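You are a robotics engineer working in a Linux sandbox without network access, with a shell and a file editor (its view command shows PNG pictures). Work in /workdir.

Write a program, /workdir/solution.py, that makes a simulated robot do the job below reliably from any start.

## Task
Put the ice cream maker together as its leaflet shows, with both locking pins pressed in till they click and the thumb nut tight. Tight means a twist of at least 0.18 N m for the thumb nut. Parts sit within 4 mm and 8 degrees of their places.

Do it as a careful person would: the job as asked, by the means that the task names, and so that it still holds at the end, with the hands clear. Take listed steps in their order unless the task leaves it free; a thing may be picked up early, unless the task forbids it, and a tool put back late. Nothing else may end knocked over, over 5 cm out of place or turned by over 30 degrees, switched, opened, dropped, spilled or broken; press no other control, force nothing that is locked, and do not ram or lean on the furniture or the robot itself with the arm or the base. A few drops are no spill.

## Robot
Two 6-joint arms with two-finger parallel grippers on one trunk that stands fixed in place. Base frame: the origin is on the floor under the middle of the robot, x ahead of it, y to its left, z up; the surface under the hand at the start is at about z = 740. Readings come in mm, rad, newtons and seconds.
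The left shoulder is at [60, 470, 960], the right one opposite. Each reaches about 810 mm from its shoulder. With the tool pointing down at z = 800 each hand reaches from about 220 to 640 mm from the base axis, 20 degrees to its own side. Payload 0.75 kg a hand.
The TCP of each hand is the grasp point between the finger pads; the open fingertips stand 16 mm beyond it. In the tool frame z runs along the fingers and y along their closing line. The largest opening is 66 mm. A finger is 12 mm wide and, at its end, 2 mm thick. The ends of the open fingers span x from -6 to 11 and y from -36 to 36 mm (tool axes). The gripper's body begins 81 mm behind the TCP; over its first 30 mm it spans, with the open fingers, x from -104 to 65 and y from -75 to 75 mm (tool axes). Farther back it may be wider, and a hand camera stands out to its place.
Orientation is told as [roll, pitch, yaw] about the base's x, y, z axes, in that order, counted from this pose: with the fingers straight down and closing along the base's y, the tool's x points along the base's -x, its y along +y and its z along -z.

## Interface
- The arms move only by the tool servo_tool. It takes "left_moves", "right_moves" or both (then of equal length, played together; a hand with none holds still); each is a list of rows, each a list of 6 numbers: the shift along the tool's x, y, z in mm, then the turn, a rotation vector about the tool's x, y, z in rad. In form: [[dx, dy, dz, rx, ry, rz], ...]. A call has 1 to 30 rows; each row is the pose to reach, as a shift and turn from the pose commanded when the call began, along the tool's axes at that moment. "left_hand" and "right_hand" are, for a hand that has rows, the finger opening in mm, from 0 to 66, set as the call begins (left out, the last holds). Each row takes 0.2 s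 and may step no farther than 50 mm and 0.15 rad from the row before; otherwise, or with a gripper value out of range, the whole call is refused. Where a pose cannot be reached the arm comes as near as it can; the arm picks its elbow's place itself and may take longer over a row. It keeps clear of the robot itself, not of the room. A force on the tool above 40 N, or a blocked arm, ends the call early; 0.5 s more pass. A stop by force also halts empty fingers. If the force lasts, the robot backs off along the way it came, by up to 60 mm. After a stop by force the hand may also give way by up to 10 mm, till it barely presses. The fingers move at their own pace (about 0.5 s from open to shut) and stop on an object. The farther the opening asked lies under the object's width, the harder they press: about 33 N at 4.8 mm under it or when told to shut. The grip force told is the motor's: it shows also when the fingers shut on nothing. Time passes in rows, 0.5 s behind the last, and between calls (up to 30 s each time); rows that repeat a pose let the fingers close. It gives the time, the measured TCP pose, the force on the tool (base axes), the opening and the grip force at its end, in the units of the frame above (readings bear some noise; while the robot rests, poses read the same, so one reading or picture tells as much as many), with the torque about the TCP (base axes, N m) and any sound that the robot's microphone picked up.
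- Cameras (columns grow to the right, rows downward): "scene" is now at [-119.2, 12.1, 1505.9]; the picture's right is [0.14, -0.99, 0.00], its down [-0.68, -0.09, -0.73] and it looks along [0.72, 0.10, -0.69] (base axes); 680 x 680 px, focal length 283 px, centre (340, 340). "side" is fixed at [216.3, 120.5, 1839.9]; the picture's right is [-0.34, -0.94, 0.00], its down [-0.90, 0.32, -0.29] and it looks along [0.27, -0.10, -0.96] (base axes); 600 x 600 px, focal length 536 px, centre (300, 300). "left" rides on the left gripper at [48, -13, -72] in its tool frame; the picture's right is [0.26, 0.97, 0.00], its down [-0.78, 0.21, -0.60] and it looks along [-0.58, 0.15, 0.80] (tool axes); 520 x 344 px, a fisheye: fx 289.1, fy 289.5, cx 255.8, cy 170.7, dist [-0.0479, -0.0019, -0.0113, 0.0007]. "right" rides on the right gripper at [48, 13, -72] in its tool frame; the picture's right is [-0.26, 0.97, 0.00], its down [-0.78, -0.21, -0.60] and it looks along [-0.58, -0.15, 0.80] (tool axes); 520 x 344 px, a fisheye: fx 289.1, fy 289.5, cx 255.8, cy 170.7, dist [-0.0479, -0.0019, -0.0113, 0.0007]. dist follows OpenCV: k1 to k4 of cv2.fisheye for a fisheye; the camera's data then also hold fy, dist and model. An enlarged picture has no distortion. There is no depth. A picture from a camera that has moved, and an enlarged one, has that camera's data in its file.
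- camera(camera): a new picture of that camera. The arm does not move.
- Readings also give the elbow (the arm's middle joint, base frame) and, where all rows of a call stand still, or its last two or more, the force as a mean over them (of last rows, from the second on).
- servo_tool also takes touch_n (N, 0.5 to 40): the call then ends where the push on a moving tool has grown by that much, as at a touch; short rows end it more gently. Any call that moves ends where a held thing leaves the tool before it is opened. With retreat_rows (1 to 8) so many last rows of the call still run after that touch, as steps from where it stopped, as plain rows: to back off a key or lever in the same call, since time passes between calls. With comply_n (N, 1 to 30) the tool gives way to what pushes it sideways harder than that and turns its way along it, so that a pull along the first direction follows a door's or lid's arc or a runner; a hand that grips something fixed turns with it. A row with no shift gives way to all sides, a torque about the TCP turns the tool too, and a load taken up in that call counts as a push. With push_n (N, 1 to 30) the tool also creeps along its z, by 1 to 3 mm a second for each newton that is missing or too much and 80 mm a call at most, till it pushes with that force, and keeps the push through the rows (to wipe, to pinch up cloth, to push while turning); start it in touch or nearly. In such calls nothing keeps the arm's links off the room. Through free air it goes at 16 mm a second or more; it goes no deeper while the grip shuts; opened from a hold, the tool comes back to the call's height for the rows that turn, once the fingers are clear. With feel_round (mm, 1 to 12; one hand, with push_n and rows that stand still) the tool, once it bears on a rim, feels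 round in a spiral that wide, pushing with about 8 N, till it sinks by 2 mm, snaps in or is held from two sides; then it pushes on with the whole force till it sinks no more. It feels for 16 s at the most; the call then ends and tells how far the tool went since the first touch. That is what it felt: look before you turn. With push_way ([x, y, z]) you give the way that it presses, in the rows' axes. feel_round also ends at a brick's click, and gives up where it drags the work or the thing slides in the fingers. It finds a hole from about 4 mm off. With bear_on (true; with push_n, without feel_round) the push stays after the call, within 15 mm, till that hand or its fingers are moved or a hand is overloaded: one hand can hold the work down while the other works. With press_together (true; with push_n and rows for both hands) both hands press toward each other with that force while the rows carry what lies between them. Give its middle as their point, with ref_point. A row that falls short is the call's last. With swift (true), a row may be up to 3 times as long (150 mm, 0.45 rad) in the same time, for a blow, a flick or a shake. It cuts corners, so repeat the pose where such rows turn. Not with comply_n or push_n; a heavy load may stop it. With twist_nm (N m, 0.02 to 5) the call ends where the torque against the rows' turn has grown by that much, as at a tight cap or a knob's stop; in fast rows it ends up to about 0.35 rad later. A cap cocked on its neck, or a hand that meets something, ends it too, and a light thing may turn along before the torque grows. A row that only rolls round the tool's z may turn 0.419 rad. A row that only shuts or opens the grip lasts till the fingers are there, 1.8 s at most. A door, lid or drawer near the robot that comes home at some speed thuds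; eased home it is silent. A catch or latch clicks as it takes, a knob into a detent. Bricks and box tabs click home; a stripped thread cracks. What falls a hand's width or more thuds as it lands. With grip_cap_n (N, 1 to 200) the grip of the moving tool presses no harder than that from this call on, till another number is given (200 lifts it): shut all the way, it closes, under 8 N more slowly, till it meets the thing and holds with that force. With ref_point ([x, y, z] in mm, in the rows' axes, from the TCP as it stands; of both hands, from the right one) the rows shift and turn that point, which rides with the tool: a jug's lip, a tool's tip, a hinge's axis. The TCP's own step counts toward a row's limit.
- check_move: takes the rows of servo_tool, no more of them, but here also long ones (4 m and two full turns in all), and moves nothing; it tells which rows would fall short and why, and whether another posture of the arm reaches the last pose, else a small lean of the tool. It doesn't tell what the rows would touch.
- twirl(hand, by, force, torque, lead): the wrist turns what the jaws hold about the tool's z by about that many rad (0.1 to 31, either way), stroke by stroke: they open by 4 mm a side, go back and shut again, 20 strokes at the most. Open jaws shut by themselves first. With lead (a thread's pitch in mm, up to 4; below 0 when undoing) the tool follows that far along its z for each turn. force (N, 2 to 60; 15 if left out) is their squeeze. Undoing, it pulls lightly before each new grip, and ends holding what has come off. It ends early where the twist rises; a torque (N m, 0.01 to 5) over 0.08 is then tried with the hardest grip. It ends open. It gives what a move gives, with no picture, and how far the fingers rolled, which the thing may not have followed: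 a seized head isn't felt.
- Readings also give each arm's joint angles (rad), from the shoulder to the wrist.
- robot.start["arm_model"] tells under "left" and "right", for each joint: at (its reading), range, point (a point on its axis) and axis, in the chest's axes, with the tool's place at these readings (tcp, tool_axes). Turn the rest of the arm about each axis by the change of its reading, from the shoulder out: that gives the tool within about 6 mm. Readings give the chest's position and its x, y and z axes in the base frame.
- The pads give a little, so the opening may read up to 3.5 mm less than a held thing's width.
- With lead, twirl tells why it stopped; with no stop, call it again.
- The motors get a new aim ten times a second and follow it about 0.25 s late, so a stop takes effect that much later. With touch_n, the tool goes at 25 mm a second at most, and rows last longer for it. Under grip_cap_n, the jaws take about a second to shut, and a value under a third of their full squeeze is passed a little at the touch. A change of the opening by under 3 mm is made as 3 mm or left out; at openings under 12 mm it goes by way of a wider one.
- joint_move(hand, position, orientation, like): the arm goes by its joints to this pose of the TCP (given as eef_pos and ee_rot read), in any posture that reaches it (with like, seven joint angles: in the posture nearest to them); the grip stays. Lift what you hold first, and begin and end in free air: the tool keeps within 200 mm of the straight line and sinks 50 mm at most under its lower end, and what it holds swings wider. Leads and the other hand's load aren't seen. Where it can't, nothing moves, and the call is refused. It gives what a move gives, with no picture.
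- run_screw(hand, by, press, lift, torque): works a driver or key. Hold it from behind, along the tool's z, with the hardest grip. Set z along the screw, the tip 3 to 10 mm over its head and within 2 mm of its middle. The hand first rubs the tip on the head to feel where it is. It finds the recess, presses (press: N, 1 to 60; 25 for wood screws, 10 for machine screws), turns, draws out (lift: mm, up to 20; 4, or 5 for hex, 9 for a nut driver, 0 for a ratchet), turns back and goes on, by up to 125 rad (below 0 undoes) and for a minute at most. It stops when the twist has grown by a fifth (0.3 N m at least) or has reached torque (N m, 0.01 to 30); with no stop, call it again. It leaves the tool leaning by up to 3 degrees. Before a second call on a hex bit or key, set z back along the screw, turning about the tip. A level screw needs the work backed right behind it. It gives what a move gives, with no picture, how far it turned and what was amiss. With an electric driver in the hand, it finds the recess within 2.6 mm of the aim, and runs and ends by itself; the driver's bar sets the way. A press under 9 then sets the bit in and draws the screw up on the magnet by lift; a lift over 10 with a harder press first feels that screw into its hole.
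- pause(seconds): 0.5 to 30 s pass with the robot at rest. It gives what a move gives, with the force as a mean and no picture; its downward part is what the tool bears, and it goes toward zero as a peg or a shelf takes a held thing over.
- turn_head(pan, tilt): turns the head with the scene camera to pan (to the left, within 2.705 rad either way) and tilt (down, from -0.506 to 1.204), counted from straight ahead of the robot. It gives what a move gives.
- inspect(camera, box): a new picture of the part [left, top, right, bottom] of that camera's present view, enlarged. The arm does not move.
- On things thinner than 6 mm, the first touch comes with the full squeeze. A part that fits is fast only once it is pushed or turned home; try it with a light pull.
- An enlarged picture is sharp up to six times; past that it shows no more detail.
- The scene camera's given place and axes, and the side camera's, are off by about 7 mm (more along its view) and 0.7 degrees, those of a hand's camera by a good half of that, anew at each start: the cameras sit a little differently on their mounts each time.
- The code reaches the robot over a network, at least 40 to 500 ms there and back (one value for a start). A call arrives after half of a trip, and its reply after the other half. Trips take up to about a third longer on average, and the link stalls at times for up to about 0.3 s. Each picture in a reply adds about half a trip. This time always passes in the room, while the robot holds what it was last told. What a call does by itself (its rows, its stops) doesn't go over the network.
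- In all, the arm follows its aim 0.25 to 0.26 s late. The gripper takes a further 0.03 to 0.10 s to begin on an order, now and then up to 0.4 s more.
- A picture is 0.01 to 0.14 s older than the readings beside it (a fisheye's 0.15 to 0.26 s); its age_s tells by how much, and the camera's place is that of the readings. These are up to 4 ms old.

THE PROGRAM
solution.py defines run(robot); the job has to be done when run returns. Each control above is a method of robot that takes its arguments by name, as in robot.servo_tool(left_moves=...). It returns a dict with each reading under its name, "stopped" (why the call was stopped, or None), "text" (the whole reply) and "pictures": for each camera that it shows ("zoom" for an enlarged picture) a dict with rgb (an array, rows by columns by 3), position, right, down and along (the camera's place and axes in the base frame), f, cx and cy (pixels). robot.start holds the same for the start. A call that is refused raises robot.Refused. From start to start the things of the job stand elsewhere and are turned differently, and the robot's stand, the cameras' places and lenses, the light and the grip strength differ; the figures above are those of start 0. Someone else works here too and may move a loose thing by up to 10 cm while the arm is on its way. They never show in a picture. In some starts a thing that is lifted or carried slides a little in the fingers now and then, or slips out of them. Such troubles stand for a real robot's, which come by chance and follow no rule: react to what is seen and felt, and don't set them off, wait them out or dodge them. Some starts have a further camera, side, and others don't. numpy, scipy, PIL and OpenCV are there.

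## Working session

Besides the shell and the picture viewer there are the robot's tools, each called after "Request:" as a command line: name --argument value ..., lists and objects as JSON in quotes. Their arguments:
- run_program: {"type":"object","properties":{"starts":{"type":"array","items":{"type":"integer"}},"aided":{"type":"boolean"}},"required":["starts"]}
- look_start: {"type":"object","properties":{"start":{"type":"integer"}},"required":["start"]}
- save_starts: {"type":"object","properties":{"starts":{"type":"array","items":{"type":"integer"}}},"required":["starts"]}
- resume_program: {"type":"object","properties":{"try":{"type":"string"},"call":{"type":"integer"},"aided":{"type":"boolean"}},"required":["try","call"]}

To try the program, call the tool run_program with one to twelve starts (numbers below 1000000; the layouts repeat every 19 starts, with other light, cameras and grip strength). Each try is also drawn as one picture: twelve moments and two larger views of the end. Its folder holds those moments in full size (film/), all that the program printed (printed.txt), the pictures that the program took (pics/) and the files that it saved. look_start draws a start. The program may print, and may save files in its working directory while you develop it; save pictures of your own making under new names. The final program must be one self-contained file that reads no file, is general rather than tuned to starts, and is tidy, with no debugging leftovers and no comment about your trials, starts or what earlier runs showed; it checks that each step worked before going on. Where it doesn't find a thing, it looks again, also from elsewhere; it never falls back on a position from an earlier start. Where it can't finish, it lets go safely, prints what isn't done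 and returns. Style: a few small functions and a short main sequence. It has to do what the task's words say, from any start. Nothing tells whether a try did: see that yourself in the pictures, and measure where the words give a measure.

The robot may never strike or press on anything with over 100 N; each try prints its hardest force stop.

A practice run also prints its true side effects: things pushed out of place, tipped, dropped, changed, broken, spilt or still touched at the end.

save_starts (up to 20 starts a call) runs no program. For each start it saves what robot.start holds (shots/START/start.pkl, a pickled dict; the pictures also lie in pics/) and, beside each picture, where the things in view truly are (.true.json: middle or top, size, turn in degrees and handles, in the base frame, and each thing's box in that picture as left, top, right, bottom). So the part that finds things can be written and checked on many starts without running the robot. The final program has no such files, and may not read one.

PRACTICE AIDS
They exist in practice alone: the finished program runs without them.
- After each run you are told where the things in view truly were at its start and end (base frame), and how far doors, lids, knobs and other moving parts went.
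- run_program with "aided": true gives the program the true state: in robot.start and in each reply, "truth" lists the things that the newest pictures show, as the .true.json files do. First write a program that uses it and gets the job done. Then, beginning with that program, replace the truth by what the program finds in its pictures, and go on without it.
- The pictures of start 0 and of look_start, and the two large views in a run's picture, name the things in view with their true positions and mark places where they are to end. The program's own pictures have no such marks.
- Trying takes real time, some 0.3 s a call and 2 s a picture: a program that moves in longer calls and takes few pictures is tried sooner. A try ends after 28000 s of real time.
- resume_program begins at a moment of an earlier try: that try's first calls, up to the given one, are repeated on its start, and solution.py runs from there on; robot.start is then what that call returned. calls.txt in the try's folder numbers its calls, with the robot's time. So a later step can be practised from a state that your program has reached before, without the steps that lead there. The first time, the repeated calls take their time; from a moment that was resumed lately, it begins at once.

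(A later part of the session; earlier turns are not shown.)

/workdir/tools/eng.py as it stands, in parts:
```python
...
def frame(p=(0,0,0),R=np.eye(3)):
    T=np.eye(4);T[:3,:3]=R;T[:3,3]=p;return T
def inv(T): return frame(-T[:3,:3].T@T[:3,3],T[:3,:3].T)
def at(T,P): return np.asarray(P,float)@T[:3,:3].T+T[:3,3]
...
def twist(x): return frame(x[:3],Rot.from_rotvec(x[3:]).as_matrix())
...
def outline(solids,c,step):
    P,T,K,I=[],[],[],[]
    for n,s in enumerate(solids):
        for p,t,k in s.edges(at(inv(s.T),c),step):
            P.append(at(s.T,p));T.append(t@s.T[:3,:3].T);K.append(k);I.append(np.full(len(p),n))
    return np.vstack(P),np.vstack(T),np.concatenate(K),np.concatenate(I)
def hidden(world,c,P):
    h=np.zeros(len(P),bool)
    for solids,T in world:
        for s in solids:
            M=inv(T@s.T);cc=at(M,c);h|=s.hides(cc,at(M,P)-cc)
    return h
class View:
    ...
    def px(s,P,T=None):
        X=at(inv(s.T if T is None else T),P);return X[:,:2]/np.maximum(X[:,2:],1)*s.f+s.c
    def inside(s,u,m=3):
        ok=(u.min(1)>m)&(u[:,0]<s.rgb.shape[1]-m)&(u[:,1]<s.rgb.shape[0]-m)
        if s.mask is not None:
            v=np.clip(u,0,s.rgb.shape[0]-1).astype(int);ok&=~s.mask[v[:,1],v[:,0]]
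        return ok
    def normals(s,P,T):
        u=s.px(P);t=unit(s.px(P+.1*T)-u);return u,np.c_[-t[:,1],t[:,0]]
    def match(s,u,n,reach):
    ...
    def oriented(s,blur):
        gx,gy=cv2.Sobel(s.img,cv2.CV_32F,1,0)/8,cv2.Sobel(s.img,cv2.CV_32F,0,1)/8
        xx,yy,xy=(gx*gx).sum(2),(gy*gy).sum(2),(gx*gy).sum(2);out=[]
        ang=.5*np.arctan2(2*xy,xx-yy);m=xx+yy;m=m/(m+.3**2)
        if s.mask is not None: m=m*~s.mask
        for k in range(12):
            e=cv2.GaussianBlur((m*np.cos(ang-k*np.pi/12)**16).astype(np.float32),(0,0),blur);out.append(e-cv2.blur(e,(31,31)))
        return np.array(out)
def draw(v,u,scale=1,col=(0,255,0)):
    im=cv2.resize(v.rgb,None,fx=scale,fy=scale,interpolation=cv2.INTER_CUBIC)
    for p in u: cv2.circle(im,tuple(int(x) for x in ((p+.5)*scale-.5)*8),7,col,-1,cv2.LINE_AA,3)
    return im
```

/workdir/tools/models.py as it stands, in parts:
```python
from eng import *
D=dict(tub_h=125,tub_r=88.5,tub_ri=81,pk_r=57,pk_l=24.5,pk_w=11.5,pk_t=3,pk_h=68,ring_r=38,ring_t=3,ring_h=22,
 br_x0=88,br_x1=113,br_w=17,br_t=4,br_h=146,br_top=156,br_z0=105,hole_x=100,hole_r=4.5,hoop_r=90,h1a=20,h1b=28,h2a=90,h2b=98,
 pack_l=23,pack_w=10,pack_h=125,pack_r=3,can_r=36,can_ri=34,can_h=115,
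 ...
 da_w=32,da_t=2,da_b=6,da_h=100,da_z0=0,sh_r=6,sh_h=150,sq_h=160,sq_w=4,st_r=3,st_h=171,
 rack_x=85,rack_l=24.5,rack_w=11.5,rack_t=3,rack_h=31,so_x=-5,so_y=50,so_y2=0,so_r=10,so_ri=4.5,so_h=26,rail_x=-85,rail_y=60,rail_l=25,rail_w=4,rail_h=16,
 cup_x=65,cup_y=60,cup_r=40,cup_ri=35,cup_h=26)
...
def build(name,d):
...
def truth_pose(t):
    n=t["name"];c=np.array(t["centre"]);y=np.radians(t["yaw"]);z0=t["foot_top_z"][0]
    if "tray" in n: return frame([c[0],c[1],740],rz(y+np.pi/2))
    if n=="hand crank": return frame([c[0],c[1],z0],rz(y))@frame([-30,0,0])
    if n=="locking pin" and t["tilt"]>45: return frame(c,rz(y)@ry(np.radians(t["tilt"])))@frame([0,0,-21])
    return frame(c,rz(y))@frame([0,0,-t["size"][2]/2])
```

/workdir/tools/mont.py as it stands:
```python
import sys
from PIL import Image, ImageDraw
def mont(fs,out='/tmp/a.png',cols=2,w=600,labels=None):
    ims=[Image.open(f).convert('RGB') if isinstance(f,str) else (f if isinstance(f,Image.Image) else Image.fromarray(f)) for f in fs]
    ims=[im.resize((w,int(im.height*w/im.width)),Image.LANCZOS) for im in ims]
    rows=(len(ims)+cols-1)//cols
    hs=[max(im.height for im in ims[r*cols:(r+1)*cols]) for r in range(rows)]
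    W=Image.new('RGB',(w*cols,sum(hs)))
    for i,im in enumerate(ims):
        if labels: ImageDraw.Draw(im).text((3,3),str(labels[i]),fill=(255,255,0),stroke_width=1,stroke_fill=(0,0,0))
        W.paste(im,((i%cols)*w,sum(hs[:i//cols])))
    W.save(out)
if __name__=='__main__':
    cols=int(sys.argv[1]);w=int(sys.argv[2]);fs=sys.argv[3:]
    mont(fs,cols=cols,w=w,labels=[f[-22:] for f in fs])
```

View /tmp/a.png

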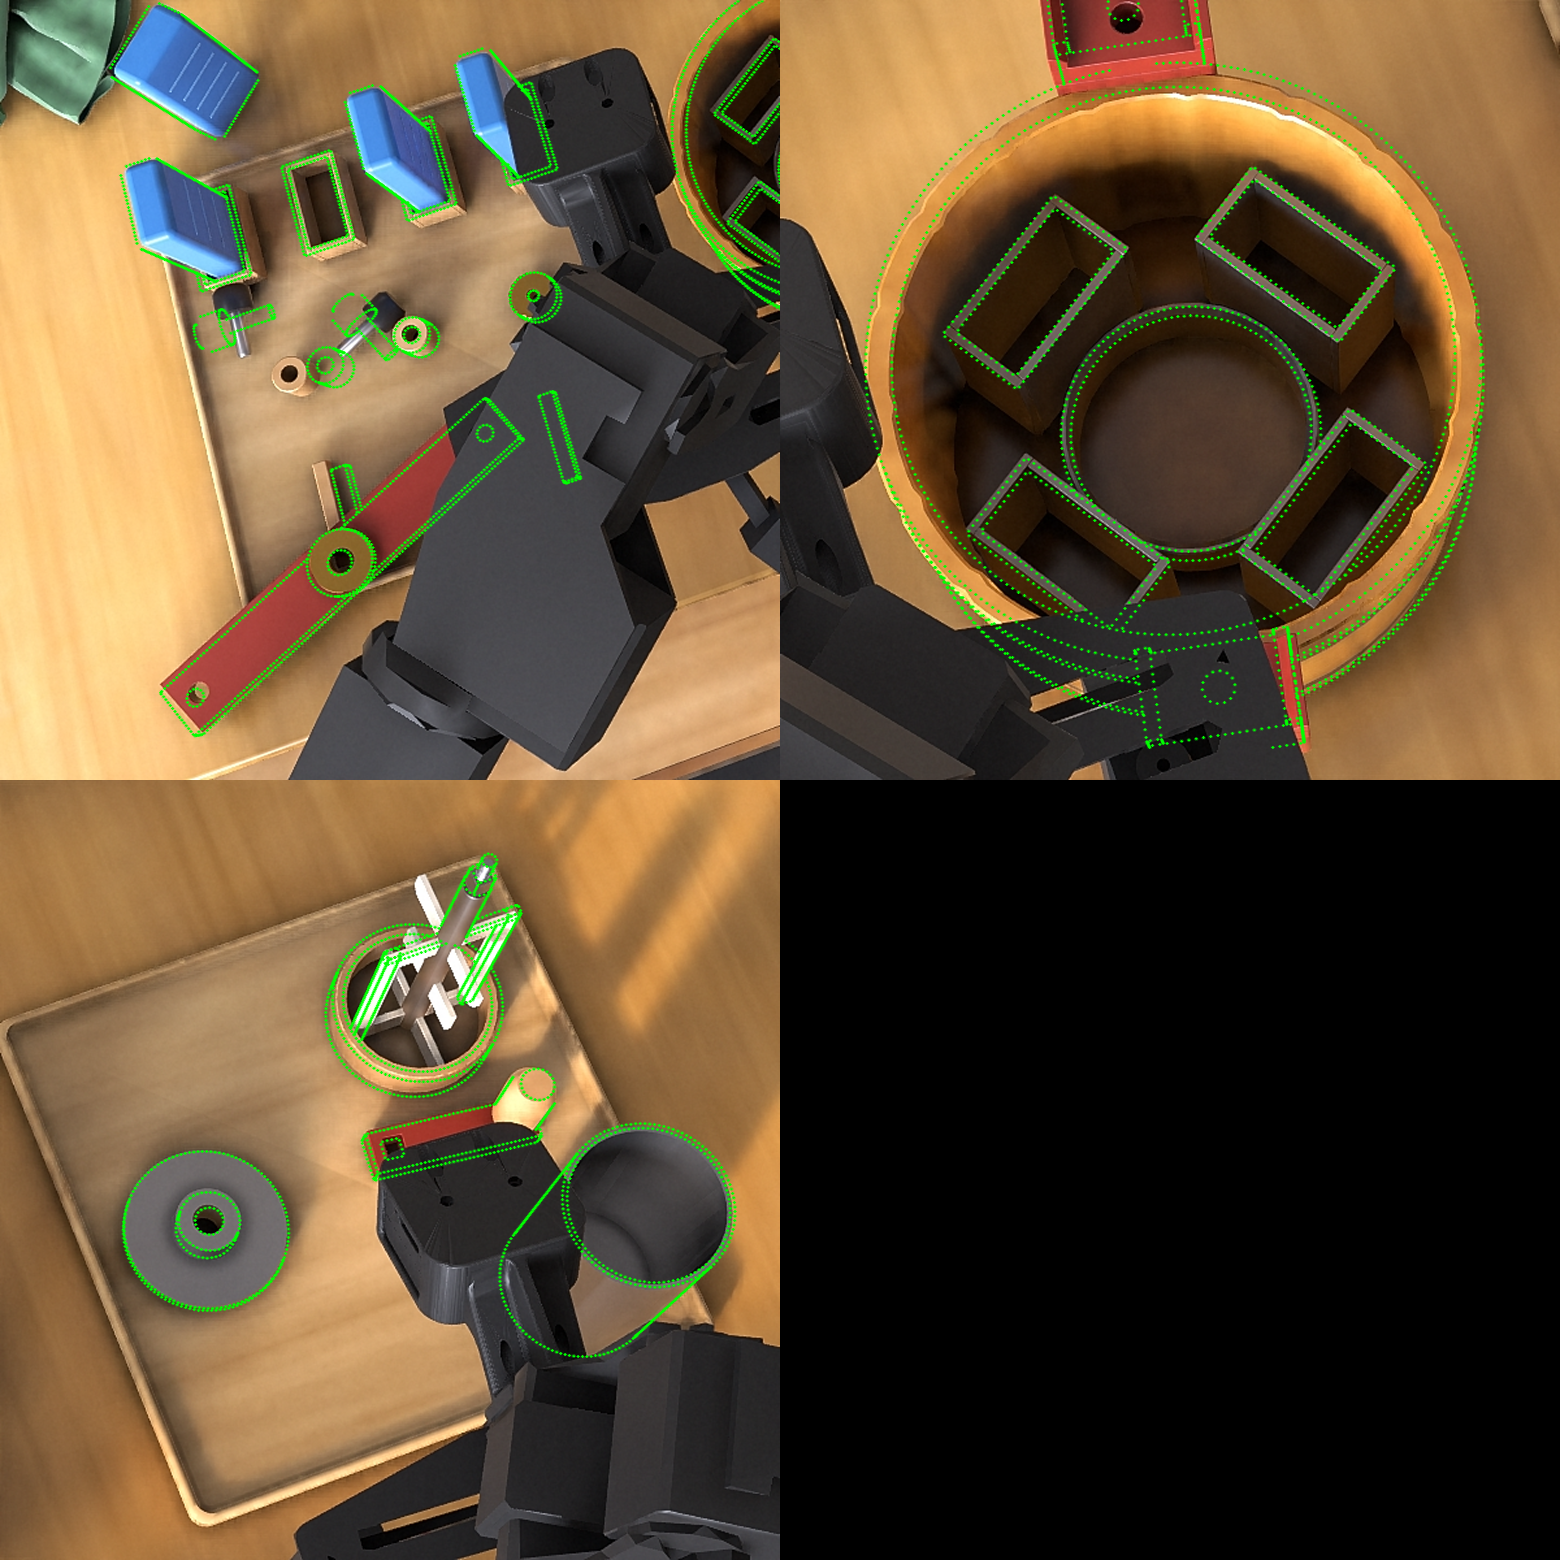

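```bash
cd /workdir; sed -i 's/so_y=50,so_y2=0/so_y=70,so_y2=0/; s/rail_y=60/rail_y=70/; s/rz(y)@ry(np.radians(t\["tilt"\]))/rz(y-np.pi\/2)@ry(np.radians(t["tilt"]))/; s/tub_h=125/tub_h=116/; s/h2a=90,h2b=98/h2a=80,h2b=88/;s/pk_l=24.5,pk_w=11.5/pk_l=25,pk_w=12/' tools/models.py
cat > tools/ba.py <<'EOF'
import sys,json,pickle
from models import *
import base
from mont import mont
from PIL import Image
def load(path):
    st,L=pickle.load(open(path,'rb'));Z=[e for e in L if e[0]=='zoom'];V=[];M={}
    for h in('left','right'):
        w=[e[3]['pictures']['zoom'] for e in Z if e[1]==h and e[2].startswith('wide')]
        a=np.array([p['rgb'] for p in w]).astype(int);m=((a.max(3)-a.min(3)<25)&(a.max(3)<130)).mean(0)>.75
        M[h]=(cv2.dilate(m.astype(np.uint8),np.ones((7,7))),w[0])
    g=-1
    for i,e in enumerate(Z):
        p=e[3]['pictures']['zoom'];mask=None
        if e[1]!='scene':
            m,w=M[e[1]];k=p['f']/w['f']
            mask=cv2.warpAffine(m,np.array([[k,0,p['cx']-k*w['cx']],[0,k,p['cy']-k*w['cy']]]),(520,520),flags=cv2.INTER_NEAREST)>0
        v=View(p,mask);v.cam=e[1];v.tag=e[2];v.r=e[4];v.i=i
        if i==0 or e[2].startswith('wide'): g+=1
        v.g=g;V.append(v)
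    return st,V
def samples(v,names,poses,d,step,W=None):
    W=W or [(build(n,d),T) for n,T in zip(names,poses)];out=[];c=v.T[:3,3]
    for k,(S,T) in enumerate(W):
        dist=np.linalg.norm(T[:3,3]+[0,0,40]-c);st=max(.8,step*dist/v.f)
        P,Tg,K,_=outline(S,at(inv(T),c),st);Pw=at(T,P);K&=v.inside(v.px(Pw))&(at(inv(v.T),Pw)[:,2]>20)
        idx=np.where(K)[0]
        if len(idx)<3: continue
        idx=idx[~hidden(W,c,Pw[idx])]
        if len(idx): out.append((k,st,idx,Pw[idx],Tg[idx]@T[:3,:3].T))
    return out
def search(v,names,poses,R=60,rolls=(-6,-4,-2,0,2,4,6)):
    O=v.oriented(2.5);n=O.shape[1];O=np.pad(O,((0,0),(R,R),(R,R)));T0=v.T.copy();best=(-1e9,)
    S=samples(v,names,poses,D,8);P=np.vstack([s[3] for s in S]);Tg=np.vstack([s[4] for s in S]);st=np.arange(-R,R+1,3)
    for ro in rolls:
        for a in st:
          for b in st:
            T=T0@twist(np.array([0,0,0,a/v.f,b/v.f,np.radians(ro)]));u=v.px(P,T)
            if b==st[0]:
                t=v.px(P+.1*Tg,T)-u;bb=np.round(np.arctan2(t[:,0],-t[:,1])/np.pi*12).astype(int)%12
            u=np.clip(u+R,0,n+2*R-1).astype(int);sc=O[bb,u[:,1],u[:,0]].sum()
            if sc>best[0]: best=(sc,T)
    return best[1],best[0]/len(P)
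def jac(v,P,n):
    X=at(inv(v.T),P);g=np.c_[n,-(n*X[:,:2]).sum(1)/X[:,2]]*v.f/X[:,2:];return g@v.T[:3,:3].T
def adjust(sets,names,poses,d,reach,free_dims=(),free_obj=True,priors=None):
    V=[v for s in sets for v in s];gid={}
    for si,s in enumerate(sets):
        for v in s: v.k=gid.setdefault((si,v.g),len(gid))
    nc,no,nd=6*len(gid),6*len(poses),len(free_dims);N=nc+no+nd;H=np.zeros((N,N));b=np.zeros(N)
    W=[(build(n,d),T) for n,T in zip(names,poses)];dep={}
    for j,key in enumerate(free_dims):
        d2=dict(d);d2[key]+=1e-4
        for k,n in enumerate(names):
            S=build(n,d2);a,c=outline(S,np.array([300,200,400.]),3)[0],outline(W[k][0],np.array([300,200,400.]),3)[0]
            if a.shape==c.shape and abs(a-c).max()>1e-6: dep.setdefault(k,[]).append((j,S))
    tot=[]
    for v in V:
        res=[]
        for k,st,idx,P,Tg in samples(v,names,poses,d,7,W):
            u,n=v.normals(P,Tg);r,w=v.match(u,n,reach);w=w/(1+(r/(.5*reach))**2)**2;G=jac(v,P,n)
            cols=list(range(6*v.k,6*v.k+6))+list(range(nc+6*k,nc+6*k+6))
            J=[-G,-np.cross(P-v.T[:3,3],G),G,np.cross(P-poses[k][:3,3],G)]
            for j,S in dep.get(k,[]):
                Q=outline(S,at(inv(poses[k]),v.T[:3,3]),st)[0]
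                if idx.max()<len(Q):
                    dj=((at(poses[k],Q[idx])-P)*G).sum(1)/1e-4
                    if abs(dj).max()<50: J.append(dj[:,None]);cols.append(nc+no+j)
            J=np.hstack(J);H[np.ix_(cols,cols)]+=J.T@(J*w[:,None]);b[cols]+=J.T@(w*r);res.append((abs(r)<1)*(w>.3))
        v.q=np.concatenate(res).mean() if res else 0;tot.append(v.q)
    dg=np.r_[np.tile([.05]*3+[1e3]*3,len(gid)),np.tile([.3]*3+[1e3]*3 if free_obj else [1e9]*6,len(poses)),[3]*nd]
    H+=np.diag(dg)
    if priors:
        for k,(T,w) in enumerate(priors):
            e=np.r_[T[:3,3]-poses[k][:3,3],Rot.from_matrix(T[:3,:3]@poses[k][:3,:3].T).as_rotvec()];i=np.arange(nc+6*k,nc+6*k+6);H[i,i]+=w;b[i]+=w*e
    x=np.linalg.solve(H,b);piv={}
    for v in V:
        e=x[6*v.k:6*v.k+6];v.T=frame(v.T[:3,3]+e[:3],Rot.from_rotvec(e[3:]).as_matrix()@v.T[:3,:3])
    for k in range(len(poses)):
        e=x[nc+6*k:nc+6*k+6];poses[k]=frame(poses[k][:3,3]+e[:3],Rot.from_rotvec(e[3:]).as_matrix()@poses[k][:3,:3])
    for j,key in enumerate(free_dims): d[key]+=x[nc+no+j]
    return np.mean(tot)
def overlay(v,names,poses,d,scale=1.5,step=5):
    S=samples(v,names,poses,d,step);return draw(v,v.px(np.vstack([s[3] for s in S])),scale)
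EOF
cat > t2.py <<'EOF'
import sys;sys.path.insert(0,'tools')
from ba import *
import time
things=json.load(open('shots/0/pics/000_scene.true.json'))['things']
names=[t['name'] for t in things];poses=[truth_pose(t) for t in things]
sets=[]
for s in (0,19):
    st,V=load(f'runs/004_start{s}/log.pkl');t=time.time()
    for g in sorted({v.g for v in V}):
        vs=[v for v in V if v.g==g];v=vs[0] if g else vs[-1]
        T,sc=search(v,names,poses,48 if g else 18,(-6,-3,0,3,6) if g else (-1,0,1));dl=inv(v.T0)@T
        for w in vs: w.T=w.T0@dl
        for re in (6,4,3,2): adjust([[v]],names,list(poses),dict(D),re,free_obj=False)
        dl=inv(v.T0)@v.T
        for w in vs: w.T=w.T0@dl
        print(s,g,v.tag[5:],round(sc,3),round(v.q,2),np.round(v.T[:3,3]-v.T0[:3,3]),np.round(np.degrees(Rot.from_matrix(v.T[:3,:3]@v.T0[:3,:3].T).as_rotvec()),1)) if g%3==0 else 0
    sets.append(V);print(time.time()-t)
pickle.dump(([[v.T for v in V] for V in sets],poses,D),open('ba0.pkl','wb'))
EOF
python3 t2.py
```

```text
0 0  0.141 0.51 [-0.  3. -7.] [ 1.   0.2 -0.5]
0 3 tub 0.119 0.28 [-4. -0. -4.] [ 0.1 -0.2 -0.2]
0 6 tub 0.149 0.34 [ 0. -0.  1.] [-1.   2.6 -0.2]
0 9 bar 0.118 0.38 [0. 2. 6.] [-3.   0.1  1.8]
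0 12 bar 0.143 0.38 [ 0. -0.  1.] [-0.2 -0.8  0.8]
0 15 pins 0.156 0.38 [-4.  0. -1.] [-0.1 -1.2  1.1]
0 18 pins 0.151 0.36 [ 1. -1.  2.] [-1.3 -0.6  0.9]
0 21 nut 0.12 0.29 [ 1. -2.  2.] [0.6 0.7 0.7]
0 24 packs 0.18 0.41 [ 0. -3.  1.] [-0.5  0.2  2.1]
0 27 tub 0.139 0.26 [-0. -1.  0.] [ 4.1  4.5 -3.6]
0 30 tub 0.105 0.27 [-2.  1. -0.] [-0.5  1.7 -2.6]
0 33 lid 0.136 0.33 [-4. -1. -3.] [ 2.3  0.8 -2.3]
0 36 crank 0.163 0.41 [-1.  3.  2.] [ 2.9  0.6 -3.3]
0 39 crank 0.15 0.33 [-1.  1. -0.] [ 1.3 -0.9 -1.9]
0 42 dasher 0.192 0.47 [ 1. -1.  2.] [ 2.4  0.6 -2.8]
0 45 can 0.185 0.38 [-1.  3.  3.] [ 2.8  0.1 -3.6]
0 48 can 0.169 0.32 [ 0. -0.  2.] [ 0.8 -1.3 -2.1]
34.433897733688354
19 0  0.133 0.44 [ 5.  4. -6.] [-0.8 -0.6 -0.9]
19 3 tub 0.119 0.3 [-2.  1. -1.] [-1.2  1.6  2. ]
19 6 tub 0.101 0.26 [ 2. -0.  1.] [-1.6  2.6 -0.4]
19 9 bar 0.148 0.46 [ 2. -4. -2.] [-1.7 -0.4  2.2]
19 12 bar 0.149 0.4 [-1.  1. -1.] [-0.9  1.   2.6]
19 15 pins 0.188 0.44 [-3. -3. -0.] [-1.3  0.2  2.1]
19 18 pins 0.158 0.54 [0. 5. 1.] [-1.3 -1.4  2.3]
19 21 nut 0.135 0.38 [-3. -4. -2.] [-1.8 -0.3  2.2]
19 24 packs 0.202 0.39 [-3. -3. -1.] [-1.8 -0.6  1.8]
19 27 tub 0.125 0.26 [ 2. -0.  0.] [ 3.7  3.8 -4.1]
19 30 tub 0.098 0.28 [ 2.  0. -2.] [ 0.1  1.8 -2.9]
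19 33 lid 0.152 0.39 [ 3.  1. -1.] [ 1.7  0.9 -3. ]
19 36 crank 0.191 0.45 [1. 2. 2.] [ 2.1  0.6 -3.6]
19 39 crank 0.151 0.29 [-1.  0. -1.] [ 2.1 -1.  -2.2]
19 42 dasher 0.18 0.46 [ 4. -1.  1.] [ 1.8  0.2 -3. ]
19 45 can 0.213 0.44 [1. 2. 2.] [ 1.9  0.4 -3.9]
19 48 can 0.169 0.29 [1. 1. 2.] [ 1.7 -0.8 -2.4]
36.75027108192444
```

```bash
cd /workdir; cat > t3.py <<'EOF'
import sys;sys.path.insert(0,'tools')
from ba import *
import time
things=json.load(open('shots/0/pics/000_scene.true.json'))['things']
names=[t['name'] for t in things];true=[truth_pose(t) for t in things]
Ts,poses,d0=pickle.load(open(sys.argv[1],'rb'));d=dict(D);d.update({k:v for k,v in d0.items() if k in D and k not in sys.argv[4:]})
sets=[]
for s,TT in zip((0,19),Ts):
    st,V=load(f'runs/004_start{s}/log.pkl')
    for v,T in zip(V,TT): v.T=T
    sets.append(V)
pri=[(T,np.array([30,30,30]+[3e5,3e5,1e4])*(.001 if n in('cross bar','locking pin') else 1)) for n,T in zip(names,true)]
fixed=['pack_h','can_h','br_top','han_h','st_h','pin_h','nut_h','hub_h','boss_h']
free=[k for k in d if k not in fixed]
for re in eval(sys.argv[3]):
    t=time.time();q=adjust(sets,names,poses,d,re,free,priors=pri);print(re,round(q,3),round(time.time()-t),flush=True)
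print({k:round(float(v),1) for k,v in d.items()})
for n,T,T0 in zip(names,poses,true): print(n,np.round(T[:3,3]-T0[:3,3],1),np.round(np.degrees(Rot.from_matrix(T[:3,:3]@T0[:3,:3].T).as_rotvec()),1))
pickle.dump(([[v.T for v in V] for V in sets],poses,d),open(sys.argv[2],'wb'))
EOF
python3 t3.py ba0.pkl ba1.pkl "(7,6,5,5,4,4,3,3,2,2,2,1.5,1.5)"
cat > t4.py <<'EOF'
import sys;sys.path.insert(0,'tools')
from ba import *
things=json.load(open('shots/0/pics/000_scene.true.json'))['things']
names=[t['name'] for t in things]
Ts,poses,d=pickle.load(open(sys.argv[1],'rb'))
st,V=load(f'runs/004_start{sys.argv[2]}/log.pkl')
for v,T in zip(V,Ts[sys.argv[2]!='0']): v.T=T
sel=eval(sys.argv[3]);mont([overlay(V[i],names,poses,d,1.3,7) for i in sel],cols=2,w=676,labels=sel)
EOF
python3 t4.py ba1.pkl 0 "[18,60,36,84]"
```

```text
7 0.338 28
6 0.413 28
5 0.485 28
5 0.539 27
4 0.584 27
4 0.606 27
3 0.619 25
3 0.625 24
2 0.592 24
2 0.596 26
2 0.601 26
1.5 0.534 26
1.5 0.536 27
{'tub_h': 119.7, 'tub_r': 87.9, 'tub_ri': 81.3, 'pk_r': 56.1, 'pk_l': 24.3, 'pk_w': 11.3, 'pk_t': 3.5, 'pk_h': 76.0, 'ring_r': 38.7, 'ring_t': 2.3, 'ring_h': 28.5, 'br_x0': 86.8, 'br_x1': 112.4, 'br_w': 17.7, 'br_t': 4.5, 'br_h': 148.4, 'br_top': 156.0, 'br_z0': 102.2, 'hole_x': 99.6, 'hole_r': 4.1, 'hoop_r': 89.0, 'h1a': 26.6, 'h1b': 28.0, 'h2a': 89.2, 'h2b': 91.5, 'pack_l': 22.8, 'pack_w': 9.9, 'pack_h': 125.0, 'pack_r': 4.6, 'can_r': 35.9, 'can_ri': 33.5, 'can_h': 115.0, 'lid_r': 38.2, 'lid_z0': 8.4, 'lid_z1': 8.4, 'hub_r': 15.0, 'hub_h': 22.0, 'lid_ri': 6.7, 'bar_l': 111.7, 'bar_w': 17.4, 'bar_h': 11.8, 'boss_r': 16.9, 'boss_h': 18.0, 'boss_ri': 6.3, 'bhole_x': 99.7, 'bhole_r': 4.9, 'cr_x0': -10.3, 'cr_x1': 68.2, 'cr_w': 9.8, 'cr_h': 11.5, 'sq': 4.3, 'han_x': 57.3, 'han_r': 11.4, 'han_h': 58.0, 'han_tr': 8.0, 'han_z':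 52.0, 'head_r': 9.9, 'head_z0': 26.1, 'head_z1': 39.0, 'head_tr': 7.7, 'pin_h': 42.0, 'pin_r': 3.1, 'nut_r': 13.4, 'nut_z0': 5.6, 'nut_h': 17.0, 'nut_ri': 3.0, 'da_w': 31.9, 'da_t': 1.8, 'da_b': 8.9, 'da_h': 96.8, 'da_z0': 0.0, 'sh_r': 5.9, 'sh_h': 149.2, 'sq_h': 159.5, 'sq_w': 3.9, 'st_r': 2.6, 'st_h': 171.0, 'rack_x': 84.4, 'rack_l': 24.2, 'rack_w': 11.2, 'rack_t': 2.9, 'rack_h': 30.8, 'so_x': -5.5, 'so_y': 70.0, 'so_y2': 0.1, 'so_r': 9.8, 'so_ri': 4.5, 'so_h': 29.7, 'rail_x': -84.5, 'rail_y': 69.9, 'rail_l': 27.2, 'rail_w': 3.9, 'rail_h': 15.5, 'cup_x': 65.4, 'cup_y': 59.7, 'cup_r': 38.5, 'cup_ri': 33.2, 'cup_h': 24.8}
ice cream tub [-0.9 -0.   0. ] [ 0.1  0.1 -0.3]
ice pack [0.3 0.1 0.1] [-0.   0.1 -0.5]
ice pack [ 0.4 -0.3  0.1] [0.1 0.  0. ]
ice pack [0.1 0.2 0.2] [-0.   0.  -0.5]
ice pack [-0.4  0.2  0.2] [-0.1 -0.  -0.6]
cream can [-0.5 -0.   0.7] [-0.3  0.1 -0. ]
dasher [ 0.5  0.4 -0.2] [-0.3 -0.3 -0.1]
cream can lid [ 0.1  0.4 -0.7] [-0.1 -0.2  0. ]
cross bar [ 1.5  1.  -0.2] [ 3.3 -7.4  0.2]
hand crank [ 0.6 -1.1 -0.5] [-0.2  0.  -0.3]
locking pin [ 0.8  0.3 -0.7] [ 0.   0.  -1.4]
locking pin [ 0.2 -0.4 -0.1] [ 0.  -0.7  0.1]
thumb nut [-0.1  0.  -0.1] [ 0. -0.  0.]
cream can tray [-0.   0.   0.2] [-0.1 -0.1  0. ]
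ice pack tray [-0.  0.  0.] [-0.1  0.1 -0.6]
```

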